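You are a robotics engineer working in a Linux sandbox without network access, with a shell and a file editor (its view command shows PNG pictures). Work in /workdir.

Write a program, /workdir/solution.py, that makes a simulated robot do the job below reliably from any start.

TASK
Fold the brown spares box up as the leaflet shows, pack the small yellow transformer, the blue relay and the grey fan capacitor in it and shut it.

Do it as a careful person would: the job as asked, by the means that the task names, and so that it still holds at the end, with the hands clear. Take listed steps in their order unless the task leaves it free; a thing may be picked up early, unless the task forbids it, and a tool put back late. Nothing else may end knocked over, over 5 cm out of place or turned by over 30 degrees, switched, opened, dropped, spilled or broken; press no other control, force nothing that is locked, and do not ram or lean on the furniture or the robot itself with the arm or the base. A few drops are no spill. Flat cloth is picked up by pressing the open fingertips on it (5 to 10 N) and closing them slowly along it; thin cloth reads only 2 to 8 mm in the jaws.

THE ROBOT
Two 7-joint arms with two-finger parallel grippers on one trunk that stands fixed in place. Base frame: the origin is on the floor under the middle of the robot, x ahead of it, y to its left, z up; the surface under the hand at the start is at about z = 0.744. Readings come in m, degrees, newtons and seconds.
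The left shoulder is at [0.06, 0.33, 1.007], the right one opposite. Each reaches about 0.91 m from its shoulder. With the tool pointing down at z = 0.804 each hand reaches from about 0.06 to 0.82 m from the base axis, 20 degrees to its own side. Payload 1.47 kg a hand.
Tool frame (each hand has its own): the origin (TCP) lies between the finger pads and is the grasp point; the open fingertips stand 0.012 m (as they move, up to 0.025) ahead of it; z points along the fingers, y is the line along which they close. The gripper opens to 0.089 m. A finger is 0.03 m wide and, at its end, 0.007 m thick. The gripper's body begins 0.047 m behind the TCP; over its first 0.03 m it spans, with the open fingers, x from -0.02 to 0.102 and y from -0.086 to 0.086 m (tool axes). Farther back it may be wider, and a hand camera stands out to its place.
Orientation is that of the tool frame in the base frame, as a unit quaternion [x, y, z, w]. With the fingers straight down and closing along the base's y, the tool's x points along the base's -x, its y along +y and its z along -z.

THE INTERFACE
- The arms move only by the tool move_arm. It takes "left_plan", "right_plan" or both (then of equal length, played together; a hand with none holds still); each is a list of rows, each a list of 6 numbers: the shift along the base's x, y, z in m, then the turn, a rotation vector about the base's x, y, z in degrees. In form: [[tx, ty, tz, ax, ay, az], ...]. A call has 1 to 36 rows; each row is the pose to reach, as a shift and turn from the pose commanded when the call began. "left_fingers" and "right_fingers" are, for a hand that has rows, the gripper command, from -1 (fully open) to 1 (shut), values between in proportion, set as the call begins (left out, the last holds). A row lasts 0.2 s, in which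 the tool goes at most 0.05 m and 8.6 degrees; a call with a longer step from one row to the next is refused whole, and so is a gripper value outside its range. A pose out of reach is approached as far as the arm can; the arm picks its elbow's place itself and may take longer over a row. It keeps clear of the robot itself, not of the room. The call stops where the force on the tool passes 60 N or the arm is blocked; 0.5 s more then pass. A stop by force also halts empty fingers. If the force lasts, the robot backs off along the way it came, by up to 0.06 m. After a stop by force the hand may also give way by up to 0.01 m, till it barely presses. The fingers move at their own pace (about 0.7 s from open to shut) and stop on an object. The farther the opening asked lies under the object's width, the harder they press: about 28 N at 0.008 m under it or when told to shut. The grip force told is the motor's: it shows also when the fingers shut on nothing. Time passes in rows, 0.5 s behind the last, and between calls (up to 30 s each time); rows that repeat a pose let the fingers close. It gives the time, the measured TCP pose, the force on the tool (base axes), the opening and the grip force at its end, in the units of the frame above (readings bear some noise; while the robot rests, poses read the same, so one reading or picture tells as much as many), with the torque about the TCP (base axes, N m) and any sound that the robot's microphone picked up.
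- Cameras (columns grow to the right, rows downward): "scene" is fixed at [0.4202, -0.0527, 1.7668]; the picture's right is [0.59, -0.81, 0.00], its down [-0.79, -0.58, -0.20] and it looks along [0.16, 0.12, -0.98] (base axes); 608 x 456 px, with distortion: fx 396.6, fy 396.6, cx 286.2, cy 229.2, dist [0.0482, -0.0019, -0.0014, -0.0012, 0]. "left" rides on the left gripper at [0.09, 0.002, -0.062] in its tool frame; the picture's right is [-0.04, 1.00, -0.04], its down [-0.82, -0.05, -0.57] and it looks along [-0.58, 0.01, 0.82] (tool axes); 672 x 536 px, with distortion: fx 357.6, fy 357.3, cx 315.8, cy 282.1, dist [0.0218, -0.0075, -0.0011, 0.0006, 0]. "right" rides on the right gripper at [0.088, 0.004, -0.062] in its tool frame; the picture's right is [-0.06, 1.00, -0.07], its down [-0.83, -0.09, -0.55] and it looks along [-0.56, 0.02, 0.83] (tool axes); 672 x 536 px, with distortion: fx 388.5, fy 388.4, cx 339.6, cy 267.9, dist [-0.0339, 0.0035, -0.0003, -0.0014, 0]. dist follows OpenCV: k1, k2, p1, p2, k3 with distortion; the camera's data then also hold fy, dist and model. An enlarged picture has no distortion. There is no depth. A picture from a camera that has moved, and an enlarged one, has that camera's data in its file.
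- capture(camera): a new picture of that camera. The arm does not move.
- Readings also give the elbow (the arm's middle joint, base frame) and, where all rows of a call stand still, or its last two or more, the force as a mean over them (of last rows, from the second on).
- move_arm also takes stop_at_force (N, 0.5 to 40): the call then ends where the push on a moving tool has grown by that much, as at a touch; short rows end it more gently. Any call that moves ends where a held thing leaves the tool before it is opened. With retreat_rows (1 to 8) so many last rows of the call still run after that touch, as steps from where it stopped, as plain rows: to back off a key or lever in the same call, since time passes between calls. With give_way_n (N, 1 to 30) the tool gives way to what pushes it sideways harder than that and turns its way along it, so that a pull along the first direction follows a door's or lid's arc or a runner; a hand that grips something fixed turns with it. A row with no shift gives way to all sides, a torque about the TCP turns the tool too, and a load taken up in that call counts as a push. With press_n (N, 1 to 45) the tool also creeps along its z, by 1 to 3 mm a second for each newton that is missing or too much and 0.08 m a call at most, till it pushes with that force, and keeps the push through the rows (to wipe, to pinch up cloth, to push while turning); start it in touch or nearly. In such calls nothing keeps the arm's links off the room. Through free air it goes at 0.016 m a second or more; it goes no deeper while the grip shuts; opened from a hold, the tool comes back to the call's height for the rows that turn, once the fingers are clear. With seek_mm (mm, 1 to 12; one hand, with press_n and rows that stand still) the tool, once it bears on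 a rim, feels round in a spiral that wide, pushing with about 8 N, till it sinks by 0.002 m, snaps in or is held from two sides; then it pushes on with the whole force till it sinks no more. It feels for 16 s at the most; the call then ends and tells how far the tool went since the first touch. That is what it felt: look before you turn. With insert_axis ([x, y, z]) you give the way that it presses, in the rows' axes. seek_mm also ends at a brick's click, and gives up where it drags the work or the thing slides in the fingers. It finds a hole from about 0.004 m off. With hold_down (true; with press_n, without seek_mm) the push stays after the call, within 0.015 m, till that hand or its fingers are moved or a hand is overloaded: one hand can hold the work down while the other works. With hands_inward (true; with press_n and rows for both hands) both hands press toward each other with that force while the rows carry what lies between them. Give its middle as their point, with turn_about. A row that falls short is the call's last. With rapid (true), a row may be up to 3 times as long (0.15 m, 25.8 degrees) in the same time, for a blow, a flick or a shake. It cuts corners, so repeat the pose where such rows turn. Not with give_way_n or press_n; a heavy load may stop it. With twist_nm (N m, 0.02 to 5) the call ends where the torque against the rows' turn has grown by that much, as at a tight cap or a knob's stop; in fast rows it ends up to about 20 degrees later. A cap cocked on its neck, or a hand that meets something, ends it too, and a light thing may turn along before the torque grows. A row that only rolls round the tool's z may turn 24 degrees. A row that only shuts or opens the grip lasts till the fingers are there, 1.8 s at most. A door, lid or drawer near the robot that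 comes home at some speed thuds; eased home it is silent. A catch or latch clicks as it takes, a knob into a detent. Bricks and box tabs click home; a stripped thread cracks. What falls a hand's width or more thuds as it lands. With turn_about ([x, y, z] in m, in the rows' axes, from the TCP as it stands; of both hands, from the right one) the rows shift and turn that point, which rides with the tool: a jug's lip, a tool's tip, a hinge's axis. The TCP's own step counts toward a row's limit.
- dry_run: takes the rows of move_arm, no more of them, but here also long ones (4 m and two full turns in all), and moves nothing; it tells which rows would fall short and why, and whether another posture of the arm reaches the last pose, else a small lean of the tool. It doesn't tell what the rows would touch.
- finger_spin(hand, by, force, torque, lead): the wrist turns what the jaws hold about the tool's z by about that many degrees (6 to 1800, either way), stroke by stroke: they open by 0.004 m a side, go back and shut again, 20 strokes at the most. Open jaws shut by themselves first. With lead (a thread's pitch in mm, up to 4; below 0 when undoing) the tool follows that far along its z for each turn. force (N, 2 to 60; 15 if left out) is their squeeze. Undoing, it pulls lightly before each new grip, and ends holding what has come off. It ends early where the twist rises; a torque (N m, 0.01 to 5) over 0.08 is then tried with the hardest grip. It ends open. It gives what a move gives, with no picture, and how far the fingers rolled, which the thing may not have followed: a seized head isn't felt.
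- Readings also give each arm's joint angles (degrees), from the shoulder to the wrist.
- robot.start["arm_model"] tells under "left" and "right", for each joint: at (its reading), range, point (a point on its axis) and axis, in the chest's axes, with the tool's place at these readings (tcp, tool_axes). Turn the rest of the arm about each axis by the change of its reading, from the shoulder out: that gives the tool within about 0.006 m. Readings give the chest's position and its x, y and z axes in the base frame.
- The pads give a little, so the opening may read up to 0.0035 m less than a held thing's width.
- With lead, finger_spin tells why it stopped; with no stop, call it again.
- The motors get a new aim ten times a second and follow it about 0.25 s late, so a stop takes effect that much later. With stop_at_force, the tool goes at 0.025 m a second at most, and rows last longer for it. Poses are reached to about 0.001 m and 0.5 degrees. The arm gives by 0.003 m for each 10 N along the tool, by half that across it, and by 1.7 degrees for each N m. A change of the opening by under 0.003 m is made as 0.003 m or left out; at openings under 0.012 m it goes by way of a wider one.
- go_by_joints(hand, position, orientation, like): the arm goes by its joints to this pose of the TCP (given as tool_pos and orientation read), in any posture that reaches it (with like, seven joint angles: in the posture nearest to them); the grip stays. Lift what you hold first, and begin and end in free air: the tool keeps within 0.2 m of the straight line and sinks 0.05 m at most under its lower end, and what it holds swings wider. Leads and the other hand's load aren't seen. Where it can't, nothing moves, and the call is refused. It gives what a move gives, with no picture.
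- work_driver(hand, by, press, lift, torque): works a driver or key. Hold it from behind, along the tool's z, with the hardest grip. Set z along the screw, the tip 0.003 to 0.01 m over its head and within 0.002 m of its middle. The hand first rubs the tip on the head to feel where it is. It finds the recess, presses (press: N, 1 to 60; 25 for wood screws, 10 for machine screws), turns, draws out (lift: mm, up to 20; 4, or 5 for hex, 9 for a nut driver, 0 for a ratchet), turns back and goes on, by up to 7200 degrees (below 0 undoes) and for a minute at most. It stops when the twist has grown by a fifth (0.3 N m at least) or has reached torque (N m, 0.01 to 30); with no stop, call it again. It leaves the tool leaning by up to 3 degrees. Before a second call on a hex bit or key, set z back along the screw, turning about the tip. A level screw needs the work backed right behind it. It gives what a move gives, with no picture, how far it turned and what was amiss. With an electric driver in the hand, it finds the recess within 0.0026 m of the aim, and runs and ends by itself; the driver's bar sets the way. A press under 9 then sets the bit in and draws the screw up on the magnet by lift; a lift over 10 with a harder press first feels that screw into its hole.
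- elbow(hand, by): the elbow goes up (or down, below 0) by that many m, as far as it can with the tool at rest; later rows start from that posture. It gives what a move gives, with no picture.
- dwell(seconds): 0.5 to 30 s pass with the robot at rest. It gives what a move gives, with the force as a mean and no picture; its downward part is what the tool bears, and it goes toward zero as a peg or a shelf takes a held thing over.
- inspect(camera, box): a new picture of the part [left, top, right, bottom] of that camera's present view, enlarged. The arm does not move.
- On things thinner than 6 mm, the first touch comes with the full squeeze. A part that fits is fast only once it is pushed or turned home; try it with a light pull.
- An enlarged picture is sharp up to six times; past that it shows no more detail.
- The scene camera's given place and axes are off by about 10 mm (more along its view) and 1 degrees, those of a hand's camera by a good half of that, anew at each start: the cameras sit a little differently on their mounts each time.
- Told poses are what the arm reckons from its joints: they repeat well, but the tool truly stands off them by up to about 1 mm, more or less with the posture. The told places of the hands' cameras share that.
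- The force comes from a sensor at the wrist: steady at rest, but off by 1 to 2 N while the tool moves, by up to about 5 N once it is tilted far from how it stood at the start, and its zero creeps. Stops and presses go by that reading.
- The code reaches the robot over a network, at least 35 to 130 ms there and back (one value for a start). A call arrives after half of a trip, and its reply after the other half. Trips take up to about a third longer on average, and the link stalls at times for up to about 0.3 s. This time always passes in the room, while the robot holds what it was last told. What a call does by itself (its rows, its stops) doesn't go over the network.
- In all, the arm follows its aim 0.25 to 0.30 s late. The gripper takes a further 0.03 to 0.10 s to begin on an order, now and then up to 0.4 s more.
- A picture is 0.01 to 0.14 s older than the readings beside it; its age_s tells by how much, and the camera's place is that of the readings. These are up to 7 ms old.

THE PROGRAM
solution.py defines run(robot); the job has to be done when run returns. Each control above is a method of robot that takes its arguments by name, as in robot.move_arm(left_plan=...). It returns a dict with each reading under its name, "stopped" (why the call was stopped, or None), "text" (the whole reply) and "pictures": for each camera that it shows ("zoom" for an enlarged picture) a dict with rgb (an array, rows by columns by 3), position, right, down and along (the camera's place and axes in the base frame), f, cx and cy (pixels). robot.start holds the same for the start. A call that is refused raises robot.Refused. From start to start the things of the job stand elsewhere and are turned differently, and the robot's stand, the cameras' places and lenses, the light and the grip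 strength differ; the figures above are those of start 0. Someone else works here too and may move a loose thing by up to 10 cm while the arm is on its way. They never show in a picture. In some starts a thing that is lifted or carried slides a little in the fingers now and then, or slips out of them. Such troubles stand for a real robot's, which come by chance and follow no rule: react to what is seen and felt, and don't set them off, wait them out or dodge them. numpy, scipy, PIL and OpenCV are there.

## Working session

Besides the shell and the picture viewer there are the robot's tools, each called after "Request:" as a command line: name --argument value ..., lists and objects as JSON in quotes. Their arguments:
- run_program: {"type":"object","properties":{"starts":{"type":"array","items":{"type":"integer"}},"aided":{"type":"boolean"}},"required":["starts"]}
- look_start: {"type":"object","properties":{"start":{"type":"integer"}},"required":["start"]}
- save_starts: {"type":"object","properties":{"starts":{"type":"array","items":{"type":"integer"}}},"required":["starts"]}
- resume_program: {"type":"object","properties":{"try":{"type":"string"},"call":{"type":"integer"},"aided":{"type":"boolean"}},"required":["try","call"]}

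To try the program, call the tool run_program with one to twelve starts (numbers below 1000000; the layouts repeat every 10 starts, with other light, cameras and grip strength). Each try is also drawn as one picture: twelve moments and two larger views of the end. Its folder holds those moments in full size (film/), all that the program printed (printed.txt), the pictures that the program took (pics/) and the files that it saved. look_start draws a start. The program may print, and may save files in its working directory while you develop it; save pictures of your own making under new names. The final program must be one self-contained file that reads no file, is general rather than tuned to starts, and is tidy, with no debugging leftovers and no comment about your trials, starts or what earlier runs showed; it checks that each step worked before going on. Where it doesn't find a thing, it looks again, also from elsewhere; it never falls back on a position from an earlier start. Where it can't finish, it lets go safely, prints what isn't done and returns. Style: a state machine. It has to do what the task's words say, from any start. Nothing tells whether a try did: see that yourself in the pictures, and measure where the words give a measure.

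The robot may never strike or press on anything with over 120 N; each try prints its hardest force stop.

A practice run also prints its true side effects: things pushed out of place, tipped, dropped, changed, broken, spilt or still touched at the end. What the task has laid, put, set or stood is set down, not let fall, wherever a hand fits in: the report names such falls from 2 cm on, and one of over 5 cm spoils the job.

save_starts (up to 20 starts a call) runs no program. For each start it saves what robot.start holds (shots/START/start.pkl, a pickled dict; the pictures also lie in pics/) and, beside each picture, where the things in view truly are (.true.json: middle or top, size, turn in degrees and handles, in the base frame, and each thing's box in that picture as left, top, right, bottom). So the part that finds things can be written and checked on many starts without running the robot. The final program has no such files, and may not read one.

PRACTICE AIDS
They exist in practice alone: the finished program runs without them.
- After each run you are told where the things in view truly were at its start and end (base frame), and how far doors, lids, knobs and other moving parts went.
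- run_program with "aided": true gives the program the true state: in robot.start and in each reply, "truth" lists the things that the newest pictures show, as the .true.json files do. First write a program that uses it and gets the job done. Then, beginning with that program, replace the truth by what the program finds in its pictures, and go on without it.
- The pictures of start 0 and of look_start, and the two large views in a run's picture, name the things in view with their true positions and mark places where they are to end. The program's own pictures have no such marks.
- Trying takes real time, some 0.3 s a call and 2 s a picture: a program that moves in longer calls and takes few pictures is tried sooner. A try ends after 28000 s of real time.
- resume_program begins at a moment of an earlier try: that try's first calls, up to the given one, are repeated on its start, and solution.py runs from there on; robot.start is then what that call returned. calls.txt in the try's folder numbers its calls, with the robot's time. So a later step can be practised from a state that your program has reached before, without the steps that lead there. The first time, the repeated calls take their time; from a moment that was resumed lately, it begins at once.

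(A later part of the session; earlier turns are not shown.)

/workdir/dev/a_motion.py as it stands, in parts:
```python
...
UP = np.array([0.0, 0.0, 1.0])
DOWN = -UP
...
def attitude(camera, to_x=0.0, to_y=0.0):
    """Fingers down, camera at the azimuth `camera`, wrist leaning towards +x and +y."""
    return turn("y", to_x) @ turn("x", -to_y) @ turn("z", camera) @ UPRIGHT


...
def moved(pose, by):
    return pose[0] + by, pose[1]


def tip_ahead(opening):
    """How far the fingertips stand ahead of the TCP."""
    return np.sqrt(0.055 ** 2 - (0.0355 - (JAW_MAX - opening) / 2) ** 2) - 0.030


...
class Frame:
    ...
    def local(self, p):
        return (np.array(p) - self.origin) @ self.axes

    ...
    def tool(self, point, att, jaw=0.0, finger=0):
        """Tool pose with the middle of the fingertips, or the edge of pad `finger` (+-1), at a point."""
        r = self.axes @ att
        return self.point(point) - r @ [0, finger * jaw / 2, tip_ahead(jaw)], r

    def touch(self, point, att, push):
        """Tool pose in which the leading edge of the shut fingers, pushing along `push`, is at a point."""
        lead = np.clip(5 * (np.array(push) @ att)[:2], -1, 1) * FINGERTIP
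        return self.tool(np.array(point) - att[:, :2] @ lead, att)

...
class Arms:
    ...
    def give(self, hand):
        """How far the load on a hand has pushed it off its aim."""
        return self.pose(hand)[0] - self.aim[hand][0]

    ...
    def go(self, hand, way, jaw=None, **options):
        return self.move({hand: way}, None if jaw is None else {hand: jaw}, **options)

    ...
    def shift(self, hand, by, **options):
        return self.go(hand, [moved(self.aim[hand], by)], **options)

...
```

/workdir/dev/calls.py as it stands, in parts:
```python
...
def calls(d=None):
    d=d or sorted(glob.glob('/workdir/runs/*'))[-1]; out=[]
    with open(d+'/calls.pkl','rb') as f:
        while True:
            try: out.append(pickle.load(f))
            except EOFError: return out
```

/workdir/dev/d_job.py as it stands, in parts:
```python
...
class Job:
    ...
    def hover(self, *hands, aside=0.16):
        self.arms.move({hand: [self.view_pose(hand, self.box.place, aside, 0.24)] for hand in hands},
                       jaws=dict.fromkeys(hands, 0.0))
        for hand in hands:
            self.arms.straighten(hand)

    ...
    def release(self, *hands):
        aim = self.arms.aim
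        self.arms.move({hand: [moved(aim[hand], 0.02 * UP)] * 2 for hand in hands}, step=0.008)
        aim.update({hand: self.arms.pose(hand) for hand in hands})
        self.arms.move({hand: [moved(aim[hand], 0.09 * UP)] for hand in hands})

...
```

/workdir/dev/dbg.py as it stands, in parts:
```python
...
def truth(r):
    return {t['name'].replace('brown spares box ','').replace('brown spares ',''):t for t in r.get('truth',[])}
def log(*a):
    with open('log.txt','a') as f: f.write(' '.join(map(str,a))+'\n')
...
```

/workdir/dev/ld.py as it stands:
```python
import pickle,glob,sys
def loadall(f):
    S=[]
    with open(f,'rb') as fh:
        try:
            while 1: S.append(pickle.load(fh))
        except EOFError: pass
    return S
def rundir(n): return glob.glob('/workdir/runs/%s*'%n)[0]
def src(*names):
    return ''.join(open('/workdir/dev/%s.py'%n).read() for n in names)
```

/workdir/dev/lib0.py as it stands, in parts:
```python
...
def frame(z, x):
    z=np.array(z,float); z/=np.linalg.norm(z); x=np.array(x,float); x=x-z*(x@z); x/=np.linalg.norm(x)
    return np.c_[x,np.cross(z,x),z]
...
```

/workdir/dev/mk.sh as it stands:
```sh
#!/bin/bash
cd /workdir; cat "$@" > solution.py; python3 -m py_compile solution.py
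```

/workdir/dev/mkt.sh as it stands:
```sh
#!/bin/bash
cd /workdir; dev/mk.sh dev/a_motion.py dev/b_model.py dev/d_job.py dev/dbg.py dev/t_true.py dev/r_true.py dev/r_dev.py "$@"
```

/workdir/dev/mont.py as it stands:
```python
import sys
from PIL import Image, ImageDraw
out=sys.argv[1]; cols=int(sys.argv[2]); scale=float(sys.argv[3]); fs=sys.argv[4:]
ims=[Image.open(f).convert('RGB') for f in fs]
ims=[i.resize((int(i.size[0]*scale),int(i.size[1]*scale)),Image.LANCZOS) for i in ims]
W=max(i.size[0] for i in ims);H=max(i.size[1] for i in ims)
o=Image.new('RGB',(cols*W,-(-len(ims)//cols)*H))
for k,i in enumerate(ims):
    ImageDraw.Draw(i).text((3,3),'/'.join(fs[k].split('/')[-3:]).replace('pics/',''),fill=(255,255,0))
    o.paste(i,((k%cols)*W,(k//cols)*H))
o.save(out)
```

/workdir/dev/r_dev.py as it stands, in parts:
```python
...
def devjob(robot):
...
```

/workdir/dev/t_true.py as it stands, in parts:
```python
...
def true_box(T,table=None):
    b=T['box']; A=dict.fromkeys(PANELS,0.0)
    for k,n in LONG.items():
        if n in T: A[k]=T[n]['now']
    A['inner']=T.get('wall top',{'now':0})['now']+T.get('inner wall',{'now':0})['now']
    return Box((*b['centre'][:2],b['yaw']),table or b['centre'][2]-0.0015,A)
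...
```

Request:
run_program --starts '[3,6,9]' --aided true

```text
start 3: the program ran to its end; ended at 328 s after 201 calls; force stops 0; side effects: none; picture: runs/043_start3/film.png
truly, at the start (base frame, m): brown spares box middle [0.619, 0.263, 0.736], turned -31.0 degrees; small yellow transformer middle [0.651, -0.126, 0.746], turned 137.0 degrees; brown spares box inside top [0.619, 0.264, 0.738], turned -31.0 degrees; blue relay middle [0.805, -0.038, 0.746], turned 37.0 degrees; grey fan capacitor middle [0.724, -0.069, 0.745], turned -47.0 degrees; brown spares box left front ear middle [0.471, 0.233, 0.736], turned to -0.0 degrees (shut 90.0, open 0.0); brown spares box inner wall middle [0.538, 0.13, 0.736], turned to 0.0 degrees (shut 90.0, open 0.0); brown spares box wall top middle [0.552, 0.153, 0.736], turned to -0.0 degrees (shut 90.0, open 0.0); brown spares box front wall middle [0.566, 0.177, 0.736], turned to -0.0 degrees (shut 90.0, open 0.0); brown spares box left side middle [0.524, 0.32, 0.736], turned to -0.0 degrees (shut 90.0, open 0.0); brown spares box right front ear middle [0.66, 0.118, 0.736], turned to -0.0 degrees (shut 90.0, open 0.0); brown spares box left back ear middle [0.576, 0.406, 0.736], turned to 0.0 degrees (shut 90.0, open 0.0); brown spares box right side middle [0.713, 0.206, 0.736], turned to 0.0 degrees (shut 90.0, open 0.0); brown spares box back wall middle [0.671, 0.349, 0.736], turned to -0.0 degrees (shut 90.0, open 0.0); brown spares box right back ear middle [0.765, 0.291, 0.736], turned to 0.0 degrees (shut 90.0, open 0.0)
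truly, at the end (base frame, m): brown spares box middle [0.61, 0.175, 0.737], turned -36.0 degrees; brown spares box inside top [0.611, 0.176, 0.738], turned -36.0 degrees; blue relay middle [0.593, -0.287, 0.746], turned 2.0 degrees; grey fan capacitor middle [0.597, -0.363, 0.745], turned -88.0 degrees; brown spares box right front ear middle [0.64, 0.027, 0.737], turned to 0.1 degrees (shut 90.0, open 0.0); brown spares box front wall middle [0.551, 0.093, 0.737], turned to 0.0 degrees (shut 90.0, open 0.0); brown spares box right side middle [0.7, 0.11, 0.737], turned to 0.0 degrees (shut 90.0, open 0.0); brown spares box wall top middle [0.535, 0.07, 0.737], turned to 0.1 degrees (shut 90.0, open 0.0); brown spares box inner wall middle [0.519, 0.049, 0.737], turned to 0.2 degrees (shut 90.0, open 0.0); brown spares box right back ear middle [0.758, 0.192, 0.737], turned to 0.0 degrees (shut 90.0, open 0.0); brown spares box left front ear middle [0.46, 0.156, 0.737], turned to 0.1 degrees (shut 90.0, open 0.0); brown spares box back wall middle [0.668, 0.256, 0.737], turned to -0.0 degrees (shut 90.0, open 0.0); brown spares box left side middle [0.52, 0.239, 0.737], turned to 0.1 degrees (shut 90.0, open 0.0); brown spares box left back ear middle [0.578, 0.32, 0.737], turned to 0.0 degrees (shut 90.0, open 0.0); brown spares box right lid wing middle [0.807, 0.278, 0.737], turned to 0.0 degrees (shut 90.0, open 0.0); brown spares box lid middle [0.724, 0.334, 0.737], turned to 0.0 degrees (shut 90.0, open 0.0)
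truly, parts that move: brown spares box left front ear turns from 90 (shut) to 0 (open) degrees: -0 at the start, -0 to 0.1 on the way, 0.1 at the end; brown spares box inner wall turns from 90 (shut) to 0 (open) degrees: 0 at the start, 0 to 0.3 on the way, 0.2 at the end; brown spares box wall top turns from 90 (shut) to 0 (open) degrees: -0 at the start, -0.2 to 0.1 on the way, 0.1 at the end; brown spares box front wall turns from 90 (shut) to 0 (open) degrees: -0 at the start, -0.1 to -0 on the way, 0 at the end; brown spares box left side turns from 90 (shut) to 0 (open) degrees: -0 at the start, -0 to 0.1 on the way, 0.1 at the end; brown spares box right front ear turns from 90 (shut) to 0 (open) degrees: -0 at the start, -0 to 0.1 on the way, 0.1 at the end; brown spares box left back ear turns from 90 (shut) to 0 (open) degrees: 0 at the start, 0 to 0 on the way, 0 at the end; brown spares box right side turns from 90 (shut) to 0 (open) degrees: 0 at the start, 0 to 0 on the way, 0 at the end

start 6: the program ran to its end; ended at 66 s after 58 calls; force stops 0; side effects: none; picture: runs/043_start6/film.png
truly, at the start (base frame, m): brown spares box middle [0.575, 0.323, 0.733], turned 13.0 degrees; small yellow transformer middle [0.492, 0.037, 0.743], turned 130.0 degrees; brown spares box inside top [0.574, 0.324, 0.735], turned 13.0 degrees; blue relay middle [0.709, -0.012, 0.742], turned -70.0 degrees; grey fan capacitor middle [0.503, 0.106, 0.741], turned -33.0 degrees; brown spares box left back ear middle [0.445, 0.396, 0.733], turned to 0.0 degrees (shut 90.0, open 0.0); brown spares box left side middle [0.467, 0.298, 0.733], turned to 0.0 degrees (shut 90.0, open 0.0); brown spares box left front ear middle [0.489, 0.198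, 0.733], turned to -0.0 degrees (shut 90.0, open 0.0); brown spares box left lid wing middle [0.433, 0.495, 0.733], turned to 0.0 degrees (shut 90.0, open 0.0); brown spares box inner wall middle [0.609, 0.171, 0.733], turned to 0.0 degrees (shut 90.0, open 0.0); brown spares box back wall middle [0.553, 0.421, 0.733], turned to -0.0 degrees (shut 90.0, open 0.0); brown spares box wall top middle [0.603, 0.198, 0.733], turned to -0.0 degrees (shut 90.0, open 0.0); brown spares box lid middle [0.532, 0.514, 0.733], turned to 0.0 degrees (shut 90.0, open 0.0); brown spares box front wall middle [0.597, 0.224, 0.733], turned to -0.0 degrees (shut 90.0, open 0.0); brown spares box lid flap middle [0.512, 0.603, 0.733], turned to 0.0 degrees (shut 90.0, open 0.0); brown spares box right back ear middle [0.66, 0.445, 0.733], turned to 0.0 degrees (shut 90.0, open 0.0)
truly, at the end (base frame, m): brown spares box middle [0.575, 0.323, 0.733], turned 13.0 degrees; small yellow transformer middle [0.492, 0.037, 0.743], turned 130.0 degrees; brown spares box inside top [0.574, 0.324, 0.735], turned 13.0 degrees; blue relay middle [0.709, -0.012, 0.742], turned -70.0 degrees; grey fan capacitor middle [0.503, 0.106, 0.741], turned -33.0 degrees; brown spares box lid flap middle [0.512, 0.603, 0.733], turned to 0.0 degrees (shut 90.0, open 0.0); brown spares box lid middle [0.532, 0.514, 0.733], turned to -0.0 degrees (shut 90.0, open 0.0); brown spares box inner wall middle [0.609, 0.171, 0.733], turned to 0.0 degrees (shut 90.0, open 0.0); brown spares box right lid wing middle [0.629, 0.539, 0.733], turned to 0.0 degrees (shut 90.0, open 0.0); brown spares box wall top middle [0.603, 0.198, 0.733], turned to 0.0 degrees (shut 90.0, open 0.0); brown spares box left lid wing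 middle [0.433, 0.495, 0.733], turned to 0.0 degrees (shut 90.0, open 0.0); brown spares box back wall middle [0.553, 0.421, 0.733], turned to 0.0 degrees (shut 90.0, open 0.0); brown spares box front wall middle [0.597, 0.224, 0.733], turned to -0.0 degrees (shut 90.0, open 0.0); brown spares box left front ear middle [0.489, 0.198, 0.733], turned to -0.0 degrees (shut 90.0, open 0.0); brown spares box right back ear middle [0.66, 0.445, 0.733], turned to 0.0 degrees (shut 90.0, open 0.0); brown spares box left back ear middle [0.445, 0.396, 0.733], turned to 0.0 degrees (shut 90.0, open 0.0)
truly, parts that move: brown spares box left back ear turns from 90 (shut) to 0 (open) degrees: 0 at the start, 0 to 0 on the way, 0 at the end; brown spares box left side turns from 90 (shut) to 0 (open) degrees: 0 at the start, 0 to 0 on the way, 0 at the end; brown spares box left front ear turns from 90 (shut) to 0 (open) degrees: -0 at the start, -0 to -0 on the way, -0 at the end; brown spares box left lid wing turns from 90 (shut) to 0 (open) degrees: 0 at the start, 0 to 0 on the way, 0 at the end; brown spares box inner wall turns from 90 (shut) to 0 (open) degrees: 0 at the start, 0 to 0 on the way, 0 at the end; brown spares box back wall turns from 90 (shut) to 0 (open) degrees: -0 at the start, -0 to -0 on the way, 0 at the end; brown spares box wall top turns from 90 (shut) to 0 (open) degrees: -0 at the start, -0 to -0 on the way, 0 at the end; brown spares box lid turns from 90 (shut) to 0 (open) degrees: 0 at the start, 0 to 0 on the way, -0 at the end

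start 9: the program ran to its end; ended at 712 s after 391 calls; force stops 0; side effects: none; picture: runs/043_start9/film.png
truly, at the start (base frame, m): brown spares box middle [0.629, 0.14, 0.744], turned -2.0 degrees; small yellow transformer middle [0.785, 0.085, 0.753], turned 30.0 degrees; brown spares box inside top [0.629, 0.142, 0.745], turned -2.0 degrees; blue relay middle [0.76, -0.1, 0.753], turned 154.0 degrees; grey fan capacitor middle [0.653, -0.186, 0.752], turned -82.0 degrees; brown spares box left back ear middle [0.522, 0.244, 0.744], turned to 0.0 degrees (shut 90.0, open 0.0); brown spares box left side middle [0.518, 0.144, 0.744], turned to -0.0 degrees (shut 90.0, open 0.0); brown spares box left lid wing middle [0.535, 0.343, 0.744], turned to 0.0 degrees (shut 90.0, open 0.0); brown spares box left front ear middle [0.514, 0.042, 0.744], turned to -0.0 degrees (shut 90.0, open 0.0); brown spares box back wall middle [0.632, 0.241, 0.744], turned to -0.0 degrees (shut 90.0, open 0.0); brown spares box lid middle [0.636, 0.336, 0.744], turned to 0.0 degrees (shut 90.0, open 0.0); brown spares box front wall middle [0.625, 0.039, 0.744], turned to -0.0 degrees (shut 90.0, open 0.0)
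truly, at the end (base frame, m): brown spares box middle [0.568, 0.081, 0.744], turned -10.0 degrees; small yellow transformer middle [0.539, -0.297, 0.753], turned -6.0 degrees; brown spares box inside top [0.569, 0.082, 0.745], turned -10.0 degrees; blue relay middle [0.532, -0.372, 0.753], turned 174.0 degrees; grey fan capacitor middle [0.523, -0.448, 0.752], turned -96.0 degrees; brown spares box inner wall middle [0.554, 0.001, 0.791], turned to 67.2 degrees (shut 90.0, open 0.0); brown spares box wall top middle [0.55, -0.023, 0.785], turned to 53.0 degrees (shut 90.0, open 0.0); brown spares box front wall middle [0.552, -0.009, 0.763], turned to 52.4 degrees (shut 90.0, open 0.0); brown spares box left front ear middle [0.499, 0.018, 0.768], turned to 88.0 degrees (shut 90.0, open 0.0); brown spares box right front ear middle [0.612, -0.002, 0.768], turned to 88.4 degrees (shut 90.0, open 0.0); brown spares box left back ear middle [0.522, 0.163, 0.768], turned to 90.3 degrees (shut 90.0, open 0.0); brown spares box right back ear middle [0.64, 0.142, 0.768], turned to 90.8 degrees (shut 90.0, open 0.0); brown spares box left side middle [0.483, 0.096, 0.768], turned to 89.8 degrees (shut 90.0, open 0.0); brown spares box right side middle [0.653, 0.066, 0.768], turned to 90.1 degrees (shut 90.0, open 0.0); brown spares box back wall middle [0.586, 0.18, 0.744], turned to -0.0 degrees (shut 90.0, open 0.0); brown spares box lid middle [0.603, 0.274, 0.744], turned to -0.0 degrees (shut 90.0, open 0.0)
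truly, parts that move: brown spares box left back ear turns from 90 (shut) to 0 (open) degrees: 0 at the start, -69.6 to 157 on the way, 90.3 at the end; brown spares box left side turns from 90 (shut) to 0 (open) degrees: -0 at the start, -0 to 158.2 on the way, 89.8 at the end; brown spares box left lid wing turns from 90 (shut) to 0 (open) degrees: 0 at the start, 0 to 0.1 on the way, 0 at the end; brown spares box left front ear turns from 90 (shut) to 0 (open) degrees: -0 at the start, -69.6 to 153.5 on the way, 88 at the end; brown spares box back wall turns from 90 (shut) to 0 (open) degrees: -0 at the start, -1.1 to 0.1 on the way, -0 at the end; brown spares box lid turns from 90 (shut) to 0 (open) degrees: 0 at the start, -0.2 to 0 on the way, -0 at the end; brown spares box front wall turns from 90 (shut) to 0 (open) degrees: -0 at the start, -1.1 to 90.6 on the way, 52.4 at the end; brown spares box lid flap turns from 90 (shut) to 0 (open) degrees: 0 at the start, 0 to 0 on the way, 0 at the end
```

```bash
cd /workdir && python3 dev/s.py 043
```

```text
##### 043_start3 201 327.5 s move_arm
    TABLE 0.734733187260455 [0.735, 0.738]
survey@0 box(619,263,737)y-31t0 
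clear@13  
clear@50  
clear@67  
clear@85  
sides@86 box(618,253,737)y-32t0 
sides@98 box(617,243,737)y-32t0 
sides@109 box(616,233,737)y-33t0 
sides@120 box(615,224,737)y-33t0 
sides@132 box(614,213,737)y-33t0 
sides@144 box(613,202,737)y-34t0 
sides@156 box(612,191,737)y-34t0 
sides@168 box(609,179,737)y-35t0 
sides@179 box(609,177,737)y-35t0 
    PRINT Not done: fold the sides up; fold the ears in; raise the front wall; roll the inner wall over and lock its tabs; raise the back wall; fold the lid's wings in; fold the lid's flap in; pack the pa
sides@190 box(610,175,737)y-36t0 
END  
##### 043_start6 58 66.2 s capture
    TABLE 0.7319334784604606 [0.732, 0.735]
survey@0 box(575,323,733)y13t0 
    PRINT While trying to set the parts aside: a part lies out of reach
clear@13  
    PRINT While trying to set the parts aside: a part lies out of reach
clear@45  
    PRINT While trying to set the parts aside: a part lies out of reach
clear@53  
GAVE UP  
##### 043_start9 391 711.6 s move_arm
    TABLE 0.742433138726781 [0.742, 0.745]
survey@0 box(629,140,744)y-2t0 
clear@13  
clear@54  
clear@72  
clear@90  
sides@91 box(577,33,744)y-1t0 
sides@103 box(470,64,744)y-69t0 
sides@113 box(476,92,744)y-90t0 
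sides@123 box(481,99,744)y-95t0 
sides@133 box(483,97,744)y-93t0 LS90 LFE-34 LBE-34 
sides@148 box(484,100,744)y-96t0 RS90 RFE-36 RBE-36 
sides@163  
ears@166 box(485,100,744)y-96t0 LFE89 LBE91 
ears@190 box(487,100,744)y-96t0 RFE88 RBE91 
ears@214  
front_wall@217 box(487,99,744)y-96t0 FW47 
front_wall@232  
roll@236 box(532,90,744)y-37t0 FW44 
roll@247 box(548,79,744)y-18t0 
roll@258 box(555,75,744)y-10t0 
    PRINT While trying to roll the inner wall over and lock its tabs: the inner wall did not come down against the front wall
roll@270 box(560,71,744)y-10t0 FW52 WT57 IW53 
    PRINT While trying to roll the inner wall over and lock its tabs: the inner wall did not come down against the front wall
roll@312 box(564,75,744)y-10t0 WT53 IW67 
    PRINT While trying to roll the inner wall over and lock its tabs: the inner wall did not come down against the front wall
roll@354 box(568,81,744)y-10t0 
GAVE UP  
```

```bash
cd /workdir && sed -n '/sides at call 86/,/sides at call 109/p' runs/043_start3/log.txt | grep -E "F|box" | cut -c1-140; sed -n '/roll at call 270/,/roll at call 312/p' runs/043_start9/log.txt | grep -E "F|box" | cut -c1-170 | sed -E 's/ Fl\([^)]*\)//'; sed -n '/^273/,/^280/p' runs/039_start0/log.txt | sed -E 's/ Fl\([^)]*\)//'
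```

```text
95 moveL t139 box(619,263,736)y-31t0 Fl(-4.4,0.3,8.6)
96 moveL t143 box(618,253,737)y-32t0 Fl(2.1,5.3,8.5)
106 moveL t160 box(618,253,736)y-32t0 Fl(-4.6,0.2,8.6)
107 moveL t164 box(617,243,737)y-32t0 Fl(1.3,5.3,9.0)
278 moveL t501 box(557,74,744)y-10t0
281 moveR t505
282 moveR t510 LFE93 RFE93 FW91 WT71 IW12 box(558,76,744)y-10t0 Fr(-0.1,-2.0,3.8)
283 dwel t514 WT72 IW11 Fr(0.2,-2.0,3.6)
284 moveR t517 LFE89 RFE88 FW52 WT40 IW2
285 moveR t519
286 moveR t522 LFE90 RFE90 FW90 WT55 IW4 box(559,76,744)y-10t0 Fr(-1.1,-2.0,2.0)
287 moveR t524 WT74 IW8 Fr(-0.2,-0.9,3.4)
288 moveR t526 WT83 IW9 Fr(0.3,-0.8,3.3)
289 moveR t527 FW88 WT97 IW10 Fr(-0.1,-1.0,3.8)
290 moveR t529 WT98 IW20 Fr(-0.1,0.7,5.5)
291 moveR t530 WT97 IW32 box(559,75,744)y-10t0 Fr(1.3,2.8,4.2) STOP row 4 (right hand): the held thing left the tool; the commanded pose 
292 moveR t531 IW38 Fr(1.4,2.3,4.6) Gr35.4/2N
293 moveR t533 WT98 IW53 box(558,74,744)y-10t0 Fr(1.1,3.0,3.1) Gr26.9/3N
294 moveR t534 FW89 WT97 IW62 box(558,73,744)y-10t0 Fr(2.6,5.5,3.9) Gr20.4/6N
295 moveR t536 WT94 IW66 Fr(2.1,5.4,3.7) Gr20.1/25N
296 moveR t537 IW67 Fr(1.8,4.8,3.8) Gr20.1/24N
297 moveL t538 WT93 box(558,70,744)y-10t0 Fr(-0.2,0.8,5.8) Gr19.7/24N
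298 moveL t540 IW68 Fr(0.2,0.8,5.9) Gr19.7/23N
299 moveR t542 FW88 WT90 IW59 Fr(0.2,-0.1,2.9)
300 moveR t543 LBE90 FW89 WT86 IW77 box(559,70,744)y-10t0 Fr(-0.1,-1.1,3.7) Gr17.7/28N
301 moveR t544 FW88 WT87 IW63 box(559,69,744)y-10t0 Fr(0.2,-0.2,3.1)
302 moveR t546 FW89 WT82 IW84 box(560,71,744)y-10t0 Fr(0.2,-1.0,3.0) Gr16.7/27N
303 moveR t547 FW88 WT83 IW67 box(559,68,744)y-10t0 Fr(0.3,-0.1,2.7)
304 moveR t548 FW89 WT79 IW88 box(560,71,744)y-10t0 Fr(0.2,-1.0,2.9) Gr16.0/27N
305 dwel t553 RS90 WT75 IW95 box(560,72,744)y-10t0 Fr(0.3,-0.7,3.1) Gr14.3/28N
306 moveR t554 LFE89 RFE89 FW84 WT71 IW64 box(560,70,744)y-10t0 Fr(0.0,-0.7,1.9)
307 moveR t556 RFE88 FW52 WT57 IW53 box(560,71,744)y-10t0
273 moveR t487 WT91 IW70 Fr(-1.1,3.6,4.6) Gr18.8/22N
274 moveR t488 WT90 IW71 Fr(-1.3,3.0,4.8) Gr18.8/23N
275 moveL t490 IW72 box(527,77,745)y-5t0 Fr(-0.9,1.1,5.5) Gr18.5/22N
276 moveL t491 WT89 IW73 Fr(-0.6,0.9,5.5) Gr18.5/21N
277 moveR t493 FW87 WT85 IW60 box(527,72,745)y-5t0 Fr(-0.1,-0.0,1.9)
278 moveR t494 FW90 WT70 IW108 box(527,80,745)y-5t0 Fr(-0.2,-0.3,1.9) Gr10.9/26N
279 dwel t499 WT71 IW109 BW-1 box(527,81,746)y-5t0 Fr(-0.2,0.1,1.8) Gr9.2/28N
280 moveR t500 WT77 IW102 BW0 box(527,80,745)y-5t0
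```

```bash
cd /workdir && sed -n '/sides at call 156/,$p' runs/043_start3/log.txt | grep -E "F|box" | cut -c1-140; python3 dev/mont.py tmp/m.png 3 0.7 runs/043_start3/pics/000_scene.png $(ls runs/043_start3/pics/*.png | tail -2); python3 - <<'EOF'
import sys; sys.path.insert(0,'/workdir/dev')
from ld import *
C=loadall(rundir('043_start3')+'/calls.pkl')
for n in (94,95,96): print(C[n-1][2]['text'][:700])
EOF
```

```text
165 moveL t265 box(613,202,736)y-34t0 Fl(-4.6,0.7,8.6)
166 moveL t269 box(612,191,737)y-34t0 Fl(1.4,4.6,8.5)
176 moveL t283 box(612,191,736)y-34t0 Fl(-4.6,0.8,8.8)
177 moveL t287 box(611,182,737)y-35t0 Fl(1.1,6.8,9.7)
178 moveL t289 box(609,179,737)y-35t0
187 moveL t302 box(609,179,736)y-35t0 Fl(-3.6,1.3,8.3)
188 moveL t306 box(610,177,737)y-35t0 Fl(0.8,5.3,10.7)
189 moveL t307 box(609,177,737)y-35t0
198 moveL t321 box(609,177,736)y-35t0 Fl(-4.3,0.9,8.5)
199 moveL t325 box(610,175,736)y-36t0 Fl(2.3,3.6,6.8)
200 moveL t326 box(610,175,737)y-36t0
time_s: 137.2
left_tool_pos: [0.6558, 0.3085, 0.7656]
left_orientation: [0.991, -0.007, 0.089, 0.102]
left_wrist_force: [0.1, 0.2, 0.1]
left_wrist_torque: [-0.02, 0.0, 0.01]
left_gripper_width: 0.0
left_finger_force: 22.4
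left_joint angles: [-8.6, 34.9, 9.0, 107.8, 14.6, 28.5, -14.8]
left_elbow: [0.2689, 0.353, 1.2181]
right_tool_pos: [0.5789, -0.0366, 0.9746]
right_orientation: [0.972, 0.022, 0.214, -0.094]
right_wrist_force: [0.5, 0.0, 0.6]
right_wrist_torque: [0.0, 0.11, 0.01]
right_gripper_width: 0.0
right_finger_force: 22.2
right_joint angles: [26.7, 7.6, 3.3, 117.0, -5.6, 28.6, 31.5]
right_elbow: [0.1401, -0.2871, 1.291]
left joints allow a turn about the tool's z of: [210.0, -220.0]
c
time_s: 138.9
left_tool_pos: [0.6556, 0.3085, 0.7636]
left_orientation: [0.991, -0.007, 0.087, 0.102]
left_wrist_force: [-5.3, 0.3, 10.4]
left_mean force: [-4.42, 0.31, 8.55]
left_still pressing with: 10
left_wrist_torque: [-0.03, 0.25, 0.0]
left_gripper_width: 0.0
left_finger_force: 22.7
left_joint angles: [-8.6, 35.3, 8.9, 107.6, 14.6, 28.6, -14.8]
left_elbow: [0.2698, 0.3539, 1.2159]
right_tool_pos: [0.5786, -0.0367, 0.9747]
right_orientation: [0.972, 0.022, 0.214, -0.094]
right_wrist_force: [0.6, -0.1, 0.5]
right_mean force: [0.64, -0.06, 0.55]
right_wrist_torque: [0.02, 0.11, 0.02]
right_gripper_width: 0.0
right_finger_force: 22.7
right_joint angles: [26.7, 7.6, 3.3, 117.0, -5.6, 28.6, 
time_s: 142.8
left_tool_pos: [0.6232, 0.0929, 0.764]
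left_orientation: [0.991, -0.007, 0.092, 0.101]
left_wrist_force: [2.1, 5.3, 8.5]
left_wrist_torque: [0.08, 0.06, -0.03]
left_gripper_width: 0.0
left_finger_force: 23.1
left_joint angles: [16.7, 35.7, 5.4, 108.1, 10.4, 22.7, 10.9]
left_elbow: [0.2631, 0.2641, 1.2151]
right_tool_pos: [0.5788, -0.0366, 0.9746]
right_orientation: [0.972, 0.022, 0.214, -0.094]
right_wrist_force: [0.7, -0.1, 0.7]
right_wrist_torque: [0.01, 0.14, 0.02]
right_gripper_width: 0.0
right_finger_force: 22.7
right_joint angles: [26.7, 7.6, 3.3, 117.0, -5.6, 28.6, 31.5]
right_elbow: [0.1401, -0.2871, 1.291]
left joints allow a turn about the tool's z of: [230.0, -190.0]
```

View /workdir/tmp/m.png

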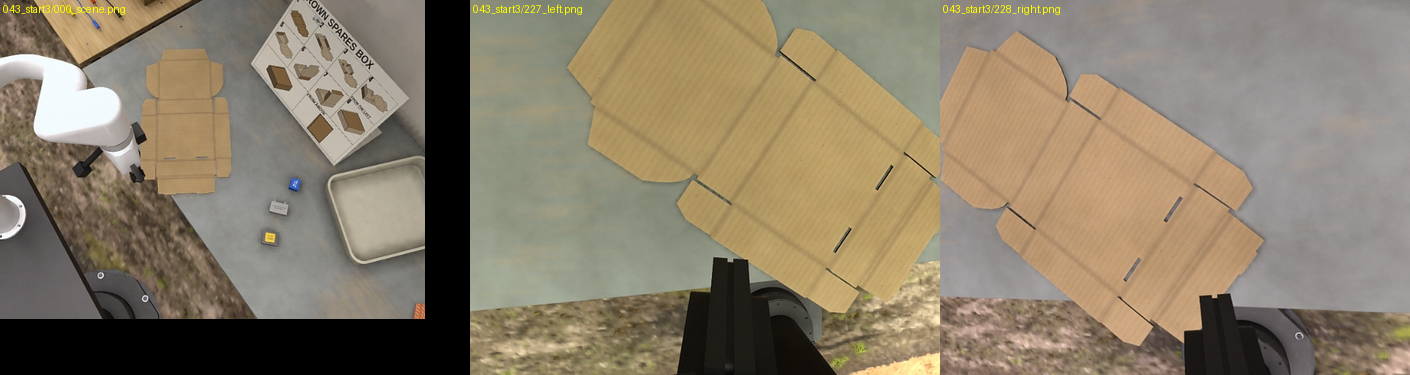

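```bash
cd /workdir && sed -n '/roll at call 312/,/roll at call 354/p' runs/043_start9/log.txt | grep -E "FW|WT|IW" | sed -E 's/ Fl\([^)]*\)//; s/ box\S+//; s/ t[0-9]+//' | cut -c1-100; cat > tmp/e7.py <<'EOF'


def run(robot):
    job=devjob(robot); arms=job.arms
    job.box=true_box(job.robot.T,0.7347); job.hover('right',aside=0.4)
    def trial(label,att,jaw,force,sgn):
        job.box=box=true_box(job.robot.T,0.7347); A=box.frame.axes.T@att
        pose=lambda z:(box.frame.touch((0,0.05,z),A,DOWN) if jaw==0 else box.frame.tool((0,0.05,z),A,jaw))
        arms.go('left',[pose(0.05),pose(0.008),pose(0.0035)],jaw=jaw)
        arms.go('left',[pose(0.0035)]*5,press_n=force,hold_down=True,insert_axis=[0,0,-1])
        arms.go('left',[moved(pose(0.0035),np.array([0,-0.04*sgn,0]))],step=0.01,press_n=force,insert_axis=[0,0,-1])
        f=arms.reading['left_wrist_force']; job.release('left')
        log('TRIAL',label,np.round(true_box(job.robot.T).place-box.place,3),f)
    trial('vertical',attitude(0),0,10,1)
    trial('lean x',attitude(0,-10),0,10,1)
    trial('lean y',attitude(0,0,12),0,10,-1)
    trial('open',attitude(0),0.03,10,-1)
    trial('vertical 3N',attitude(0),0,3,1)
    trial('lean x 30',attitude(0,-30),0,6,1)
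    trial('lean y 3N',attitude(0,0,12),0,3,-1)
    for z in (0.002,0.001,0.0):
        box=true_box(job.robot.T,0.7347); P=lambda y,h: box.frame.touch((0,y,h),attitude(0),(0,1,0))
        box=box; Q=lambda x,h: box.frame.touch((x,0.055,h),attitude(90),(1,0,0))
        arms.go('left',[Q(-0.143,0.06),Q(-0.143,z+0.004),Q(-0.143,z)],jaw=0); arms.go('left',[Q(-0.12,z)],step=0.008); f=arms.reading['left_wrist_force']; arms.shift('left',0.05*UP)
        log('TRIAL edge',z,np.round(true_box(job.robot.T).place-box.place,3),f)
EOF
dev/mkt.sh tmp/e7.py
```

```text
329 moveR LFE90 RFE90 FW87 Fr(1.0,-3.6,2.6)
330 moveR FW90 Fr(-0.5,-3.9,2.3)
331 moveR WT56 Fr(-0.5,-4.2,2.5)
332 moveR WT65 IW58 Fr(-2.1,-7.3,3.3) Gr53.0/3N
333 moveR WT74 IW70 Fr(-2.3,-8.8,3.5) Gr45.6/5N
334 moveR LFE92 RFE92 FW91 WT82 IW82 Fr(-2.3,-9.7,4.1) Gr40.8/7N
335 moveR WT76 IW92 Fr(-3.4,-10.0,9.1) Gr40.5/19N
336 moveR WT73 IW96 Fr(-4.0,-8.1,12.9) Gr40.8/20N
337 moveR IW97 Fr(-4.3,-8.0,13.2) Gr40.8/20N
338 moveR WT72 Fr(-4.3,-8.1,13.2) Gr40.8/20N
339 moveL LFE91 WT70 IW102 Fr(-1.0,-3.6,11.1) Gr39.1/16N
340 moveL LFE90 RFE90 FW90 WT71 IW109 Fr(0.6,-2.4,10.1) Gr36.4/21N
341 moveR WT65 IW115 Fr(0.5,-0.6,1.5) Gr35.7/10N
342 moveR WT61 IW118 Fr(0.5,-0.7,1.3) Gr35.4/20N
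343 moveR WT62 IW117 Fr(0.5,-0.4,2.5) Gr35.4/8N
344 moveR WT61 IW118 Fr(0.4,-0.8,3.3) Gr35.4/20N
345 moveR WT62 Fr(0.6,-0.7,3.3) Gr35.4/8N
346 moveR WT61 IW119 Fr(0.5,-1.0,3.3) Gr35.4/20N
348 moveR LFE89 RFE89 FW85 WT62 IW78 Fr(0.5,-0.6,1.6)
349 moveR LFE88 RFE88 FW52 WT53 IW67
```

Request:
resume_program --try "043_start3" --call 86 --aided true

```text
start 3: the program ran to its end; ended at 197 s after 46 calls; force stops 0; side effects: none; picture: runs/044_start3/film.png
truly, at the start (base frame, m): brown spares box middle [0.619, 0.263, 0.736], turned -31.0 degrees; small yellow transformer middle [0.651, -0.126, 0.746], turned 137.0 degrees; brown spares box inside top [0.619, 0.264, 0.738], turned -31.0 degrees; blue relay middle [0.805, -0.038, 0.746], turned 37.0 degrees; grey fan capacitor middle [0.724, -0.069, 0.745], turned -47.0 degrees; brown spares box left front ear middle [0.471, 0.233, 0.736], turned to -0.0 degrees (shut 90.0, open 0.0); brown spares box inner wall middle [0.538, 0.13, 0.736], turned to 0.0 degrees (shut 90.0, open 0.0); brown spares box wall top middle [0.552, 0.153, 0.736], turned to -0.0 degrees (shut 90.0, open 0.0); brown spares box front wall middle [0.566, 0.177, 0.736], turned to -0.0 degrees (shut 90.0, open 0.0); brown spares box left side middle [0.524, 0.32, 0.736], turned to -0.0 degrees (shut 90.0, open 0.0); brown spares box right front ear middle [0.66, 0.118, 0.736], turned to -0.0 degrees (shut 90.0, open 0.0); brown spares box left back ear middle [0.576, 0.406, 0.736], turned to 0.0 degrees (shut 90.0, open 0.0); brown spares box right side middle [0.713, 0.206, 0.736], turned to 0.0 degrees (shut 90.0, open 0.0); brown spares box back wall middle [0.671, 0.349, 0.736], turned to -0.0 degrees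 (shut 90.0, open 0.0); brown spares box right back ear middle [0.765, 0.291, 0.736], turned to 0.0 degrees (shut 90.0, open 0.0)
truly, at the end (base frame, m): brown spares box middle [0.633, 0.255, 0.737], turned -31.0 degrees; small yellow transformer middle [0.598, -0.437, 0.746], turned -178.0 degrees; brown spares box inside top [0.634, 0.256, 0.738], turned -31.0 degrees; blue relay middle [0.593, -0.287, 0.746], turned 2.0 degrees; grey fan capacitor middle [0.597, -0.363, 0.745], turned -88.0 degrees; brown spares box left back ear middle [0.59, 0.398, 0.737], turned to 0.6 degrees (shut 90.0, open 0.0); brown spares box left side middle [0.538, 0.312, 0.737], turned to -0.0 degrees (shut 90.0, open 0.0); brown spares box back wall middle [0.685, 0.341, 0.737], turned to -0.0 degrees (shut 90.0, open 0.0); brown spares box left lid wing middle [0.65, 0.477, 0.737], turned to 0.0 degrees (shut 90.0, open 0.0); brown spares box left front ear middle [0.485, 0.224, 0.737], turned to 0.0 degrees (shut 90.0, open 0.0); brown spares box lid middle [0.734, 0.423, 0.737], turned to -0.0 degrees (shut 90.0, open 0.0); brown spares box front wall middle [0.581, 0.168, 0.737], turned to -0.0 degrees (shut 90.0, open 0.0); brown spares box wall top middle [0.567, 0.145, 0.737], turned to 0.0 degrees (shut 90.0, open 0.0); brown spares box inner wall middle [0.553, 0.122, 0.737], turned to -0.0 degrees (shut 90.0, open 0.0); brown spares box right back ear middle [0.779, 0.284, 0.737], turned to 0.0 degrees (shut 90.0, open 0.0); brown spares box right side middle [0.728, 0.198, 0.737], turned to 0.0 degrees (shut 90.0, open 0.0)
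truly, parts that move: brown spares box left front ear turns from 90 (shut) to 0 (open) degrees: -0 at the start, -0 to -0 on the way, 0 at the end; brown spares box inner wall turns from 90 (shut) to 0 (open) degrees: 0 at the start, 0 to 0 on the way, -0 at the end; brown spares box wall top turns from 90 (shut) to 0 (open) degrees: -0 at the start, -0 to -0 on the way, 0 at the end; brown spares box front wall turns from 90 (shut) to 0 (open) degrees: -0 at the start, -0 to -0 on the way, -0 at the end; brown spares box left side turns from 90 (shut) to 0 (open) degrees: -0 at the start, -0 to -0 on the way, -0 at the end; brown spares box right front ear turns from 90 (shut) to 0 (open) degrees: -0 at the start, -0 to -0 on the way, 0 at the end; brown spares box left back ear turns from 90 (shut) to 0 (open) degrees: 0 at the start, 0 to 0.6 on the way, 0.6 at the end; brown spares box right side turns from 90 (shut) to 0 (open) degrees: 0 at the start, 0 to 0 on the way, 0 at the end
```

```bash
cd /workdir && grep TRIAL runs/044*/log.txt
```

```text
TRIAL vertical [0. 0. 0.] [-2.6, 5.7, 10.4]
TRIAL lean x [ 0.    -0.001  0.   ] [-0.5, 5.1, 9.3]
TRIAL lean y [0. 0. 0.] [0.0, -5.8, 9.7]
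TRIAL open [0.    0.001 0.   ] [-1.1, -5.6, 8.9]
TRIAL vertical 3N [0. 0. 0.] [0.1, 1.7, 2.6]
TRIAL lean x 30 [0. 0. 0.] [-0.4, 3.6, 5.6]
TRIAL lean y 3N [0. 0. 0.] [-0.3, -2.7, 3.9]
TRIAL edge 0.002 [0.001 0.    0.   ] [-1.7, 0.4, 3.0]
TRIAL edge 0.001 [0. 0. 0.] [-4.4, 1.6, 6.2]
TRIAL edge 0.0 [ 0.013 -0.008  0.   ] [-0.3, 0.3, 0.0]
```

```bash
cd /workdir && tail -14 runs/044*/log.txt | cut -c1-150; python3 - <<'EOF'
import sys; sys.path.insert(0,'/workdir/dev')
from ld import *
exec(src('a_motion','b_model','dbg','t_true'))
C=loadall(rundir('044')+'/calls.pkl'); T={}
for n,kw,r in C[-10:]:
    T.update(truth(r)); b=true_box(T,0.7347)
    R=Rotation.from_quat(r['left_orientation']).as_matrix(); w=r['left_gripper_width']
    print(np.round(b.frame.local(np.array(r['left_tool_pos'])+R[:,2]*tip_ahead(w))*1000,1),w,r['left_wrist_force'],r['left_wrist_torque'])
EOF
```

```text
37 moveL t184
TRIAL lean y 3N [0. 0. 0.] [-0.3, -2.7, 3.9]
38 moveL t186
39 moveL t188 box(620,263,737)y-31t0 Fl(-1.7,0.4,3.0)
40 moveL t189
TRIAL edge 0.002 [0.001 0.    0.   ] [-1.7, 0.4, 3.0]
41 moveL t190
42 moveL t192 LBE1 Fl(-4.4,1.6,6.2)
43 moveL t193
TRIAL edge 0.001 [0. 0. 0.] [-4.4, 1.6, 6.2]
44 moveL t194
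45 moveL t195 box(633,255,737)y-31t0
46 moveL t196
TRIAL edge 0.0 [ 0.013 -0.008  0.   ] [-0.3, 0.3, 0.0]
[-17.5  78.7 113.1] 0.0 [0.2, 0.3, -0.4] [-0.06, 0.01, 0.0]
[-149.1   54.8    1.5] 0.0 [0.0, 0.0, -0.1] [-0.01, 0.0, 0.02]
[-127.1   53.8    3.2] 0.0 [-1.7, 0.4, 3.0] [0.05, 0.03, 0.03]
[-126.6   54.8   52.3] 0.0 [0.0, 0.1, -0.3] [-0.01, 0.0, 0.02]
[-149.3   54.8    0.7] 0.0 [0.0, 0.0, -0.1] [-0.01, 0.0, 0.02]
[-126.9   55.6    3.1] 0.0 [-4.4, 1.6, 6.2] [0.04, 0.07, 0.03]
[-125.9   54.4   50.7] 0.0 [-0.3, 0.0, -0.3] [0.0, -0.05, 0.01]
[-148.6   55.2    0.4] 0.0 [0.2, -0.5, 0.9] [0.01, -0.01, 0.01]
[-140.9   54.8    0.2] 0.0 [-0.3, 0.3, 0.0] [-0.01, 0.01, 0.02]
[-141.1   55.1   49.6] 0.0 [-0.2, 0.1, -0.3] [-0.01, -0.02, 0.02]
```

```bash
cd /workdir && cat > tmp/e7.py <<'EOF'


def run(robot):
    job=devjob(robot); arms=job.arms
    job.box=true_box(job.robot.T,0.7347); job.hover('right',aside=0.45)
    for label,s,jaw in (('broad',1,0),('narrow',-1,0),('pad',1,0.088),('narrowlean',-1,0),('narrowback',1,0)):
        for z in (0.0022,0.0015,0.001,0.0005,0.0,-0.0008):
            box=true_box(job.robot.T,0.7347)
            if label=='pad': Q=lambda x,h: box.frame.tool((s*x,0.055,h+0.0006),attitude(90,5),jaw,finger=1)
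            else:
                att={'broad':attitude(90),'narrow':attitude(0),'narrowlean':attitude(0,-s*20),'narrowback':attitude(90,-s*20)}[label]
                Q=lambda x,h: box.frame.touch((s*x,0.055,h),att,(-s,0,0))
            arms.go('left',[Q(0.143,0.04),Q(0.143,z+0.004),Q(0.143,z)],jaw=jaw); arms.go('left',[Q(0.125,z)],step=0.008); f=arms.reading['left_wrist_force']; dz=arms.give('left')[2]; arms.shift('left',0.04*UP)
            log('TRIAL',label,z,np.round(true_box(job.robot.T).place-box.place,3),f,round(dz*1000,1))
EOF
dev/mkt.sh tmp/e7.py
```

```text
(no output)
```

Request:
resume_program --try "043_start3" --call 86 --aided true

```text
start 3: the program crashed; ended at 141 s after 11 calls; force stops 1, the hardest at 60 N; side effects: none; picture: runs/045_start3/film.png
truly, at the start (base frame, m): brown spares box middle [0.619, 0.263, 0.736], turned -31.0 degrees; small yellow transformer middle [0.651, -0.126, 0.746], turned 137.0 degrees; brown spares box inside top [0.619, 0.264, 0.738], turned -31.0 degrees; blue relay middle [0.805, -0.038, 0.746], turned 37.0 degrees; grey fan capacitor middle [0.724, -0.069, 0.745], turned -47.0 degrees; brown spares box left front ear middle [0.471, 0.233, 0.736], turned to -0.0 degrees (shut 90.0, open 0.0); brown spares box inner wall middle [0.538, 0.13, 0.736], turned to 0.0 degrees (shut 90.0, open 0.0); brown spares box wall top middle [0.552, 0.153, 0.736], turned to -0.0 degrees (shut 90.0, open 0.0); brown spares box front wall middle [0.566, 0.177, 0.736], turned to -0.0 degrees (shut 90.0, open 0.0); brown spares box left side middle [0.524, 0.32, 0.736], turned to -0.0 degrees (shut 90.0, open 0.0); brown spares box right front ear middle [0.66, 0.118, 0.736], turned to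 -0.0 degrees (shut 90.0, open 0.0); brown spares box left back ear middle [0.576, 0.406, 0.736], turned to 0.0 degrees (shut 90.0, open 0.0); brown spares box right side middle [0.713, 0.206, 0.736], turned to 0.0 degrees (shut 90.0, open 0.0); brown spares box back wall middle [0.671, 0.349, 0.736], turned to -0.0 degrees (shut 90.0, open 0.0); brown spares box right back ear middle [0.765, 0.291, 0.736], turned to 0.0 degrees (shut 90.0, open 0.0)
truly, at the end (base frame, m): brown spares box middle [0.608, 0.269, 0.737], turned -31.0 degrees; brown spares box inside top [0.609, 0.27, 0.738], turned -31.0 degrees; blue relay middle [0.593, -0.287, 0.746], turned 2.0 degrees; grey fan capacitor middle [0.597, -0.363, 0.745], turned -88.0 degrees; brown spares box right back ear middle [0.754, 0.298, 0.737], turned to 0.0 degrees (shut 90.0, open 0.0); brown spares box right side middle [0.703, 0.212, 0.737], turned to -0.0 degrees (shut 90.0, open 0.0); brown spares box right lid wing middle [0.797, 0.388, 0.737], turned to 0.0 degrees (shut 90.0, open 0.0); brown spares box back wall middle [0.66, 0.355, 0.737], turned to -0.0 degrees (shut 90.0, open 0.0); brown spares box right front ear middle [0.65, 0.124, 0.737], turned to 0.0 degrees (shut 90.0, open 0.0); brown spares box lid middle [0.709, 0.437, 0.737], turned to -0.0 degrees (shut 90.0, open 0.0); brown spares box front wall middle [0.556, 0.182, 0.737], turned to -0.0 degrees (shut 90.0, open 0.0); brown spares box wall top middle [0.542, 0.159, 0.737], turned to 0.0 degrees (shut 90.0, open 0.0); brown spares box inner wall middle [0.528, 0.136, 0.737], turned to -0.0 degrees (shut 90.0, open 0.0); brown spares box left back ear middle [0.565, 0.411, 0.737], turned to 0.0 degrees (shut 90.0, open 0.0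); brown spares box left side middle [0.513, 0.325, 0.737], turned to 0.0 degrees (shut 90.0, open 0.0); brown spares box lid flap middle [0.756, 0.515, 0.737], turned to 0.0 degrees (shut 90.0, open 0.0)
truly, parts that move: brown spares box left front ear turns from 90 (shut) to 0 (open) degrees: -0 at the start, -0 to -0 on the way, -0 at the end; brown spares box inner wall turns from 90 (shut) to 0 (open) degrees: 0 at the start, 0 to 0 on the way, -0 at the end; brown spares box wall top turns from 90 (shut) to 0 (open) degrees: -0 at the start, -0 to -0 on the way, 0 at the end; brown spares box front wall turns from 90 (shut) to 0 (open) degrees: -0 at the start, -0 to -0 on the way, -0 at the end; brown spares box left side turns from 90 (shut) to 0 (open) degrees: -0 at the start, -0 to -0 on the way, 0 at the end; brown spares box right front ear turns from 90 (shut) to 0 (open) degrees: -0 at the start, -0 to -0 on the way, 0 at the end; brown spares box left back ear turns from 90 (shut) to 0 (open) degrees: 0 at the start, 0 to 0 on the way, 0 at the end; brown spares box right side turns from 90 (shut) to 0 (open) degrees: 0 at the start, 0 to 0 on the way, -0 at the end
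Traceback (most recent call last):
  File "solution.py", line 1084, in run
    arms.go('left',[Q(0.143,0.04),Q(0.143,z+0.004),Q(0.143,z)],jaw=jaw); arms.go('left',[Q(0.125,z)],step=0.008); f=arms.reading['left_wrist_force']; dz=arms.give('left')[2]; arms.shift('left',0.04*UP)
    ~~~~~~~^^^^^^^^^^^^^^^^^^^^^^^^^^^^^^^^^^^^^^^^^^^^^^^^^^^^^^^^^^^^
  File "solution.py", line 176, in go
    return self.move({hand: way}, None if jaw is None else {hand: jaw}, **options)
           ~~~~~~~~~^^^^^^^^^^^^^^^^^^^^^^^^^^^^^^^^^^^^^^^^^^^^^^^^^^^^^^^^^^^^^^
  File "solution.py", line 172, in move
    raise Trouble(why)
<run_path>.Trouble: stopped in row 3 (left hand): the force on the tool passed its limit at 60 N (the readings are from after the stop); the commanded pose is now the measured one
```

```bash
cd /workdir && grep TRIAL runs/045*/log.txt
```

```text
TRIAL broad 0.0022 [-0.001  0.     0.   ] [1.0, -0.1, 1.2] 1.1
TRIAL broad 0.0015 [0. 0. 0.] [1.3, -0.5, 2.2] 1.7
TRIAL broad 0.001 [-0.01   0.006  0.   ] [1.7, -1.1, 2.4] -0.7
```

```bash
cd /workdir && cat runs/045*/log.txt | cut -c1-150; python3 - <<'EOF'
import sys; sys.path.insert(0,'/workdir/dev')
from ld import *
exec(src('a_motion','b_model','dbg','t_true'))
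C=loadall(rundir('045')+'/calls.pkl'); T={}
for n,kw,r in C[-10:]:
    T.update(truth(r)); b=true_box(T,0.7347)
    R=Rotation.from_quat(r['left_orientation']).as_matrix(); w=r['left_gripper_width']
    print(np.round(b.frame.local(np.array(r['left_tool_pos'])+R[:,2]*tip_ahead(w))*1000,1),w,r['left_wrist_force'],np.round(r['left_joint angles']),np.round(np.array(kw['left_plan'])[:,2],4))
EOF
```

```text
1 moveR t126 box(619,263,737)y-31t0
2 moveL t130
3 moveL t131 box(618,263,737)y-31t0 Fl(1.0,-0.1,1.2)
4 moveL t132
TRIAL broad 0.0022 [-0.001  0.     0.   ] [1.0, -0.1, 1.2] 1.1
5 moveL t133
6 moveL t135 Fl(1.3,-0.5,2.2)
7 moveL t136
TRIAL broad 0.0015 [0. 0. 0.] [1.3, -0.5, 2.2] 1.7
8 moveL t138
9 moveL t139 box(610,267,736)y-31t0 Fl(1.7,-1.1,2.4)
10 moveL t140 box(608,269,737)y-31t0
TRIAL broad 0.001 [-0.01   0.006  0.   ] [1.7, -1.1, 2.4] -0.7
11 moveL t141 STOP row 3 (left hand): the force on the tool passed its limit at 60 N (th
[149.7  54.4   2.5] 0.0 [0.0, 0.1, 0.0] [10. 75. -6. 32.  6. 73. 65.] [-0.0176 -0.0352 -0.0527 -0.0703 -0.0879 -0.1055 -0.1231 -0.1407 -0.1582 -0.1758 -0.2096 -0.2136]
[132.7  55.6   3.3] 0.0 [1.0, -0.1, 1.2] [10. 65. -6. 51.  6. 65. 64.] [0. 0. 0.]
[131.   54.9  40.1] 0.0 [-0.5, 0.4, -1.1] [10. 62. -6. 50.  6. 69. 64.] [0.04]
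[149.2  54.5   1.7] 0.0 [0.1, 0.0, -0.2] [10. 74. -6. 35.  6. 72. 65.] [-0.0022 -0.0367 -0.0407]
[131.8  55.    3.2] 0.0 [1.3, -0.5, 2.2] [10. 64. -6. 51.  6. 64. 64.] [0. 0. 0.]
[131.4  54.6  39.4] 0.0 [0.3, 0.0, -0.1] [10. 62. -6. 50.  6. 68. 64.] [0.04]
[149.   54.3   0.2] 0.0 [-0.5, 0.0, 1.4] [10. 73. -6. 35.  6. 72. 65.] [-0.0015 -0.0365 -0.0405]
[140.6  55.5   0.3] 0.0 [1.7, -1.1, 2.4] [10. 65. -6. 51.  6. 64. 64.] [0. 0. 0.]
[143.2  55.2  41.5] 0.0 [0.4, 0.0, 0.8] [10. 61. -6. 51.  6. 68. 64.] [0.04]
[146.9  53.6   0.4] 0.0 [0.0, 0.0, 1.1] [10. 67. -6. 47.  6. 67. 64.] [-0.001  -0.0365 -0.0405]
```

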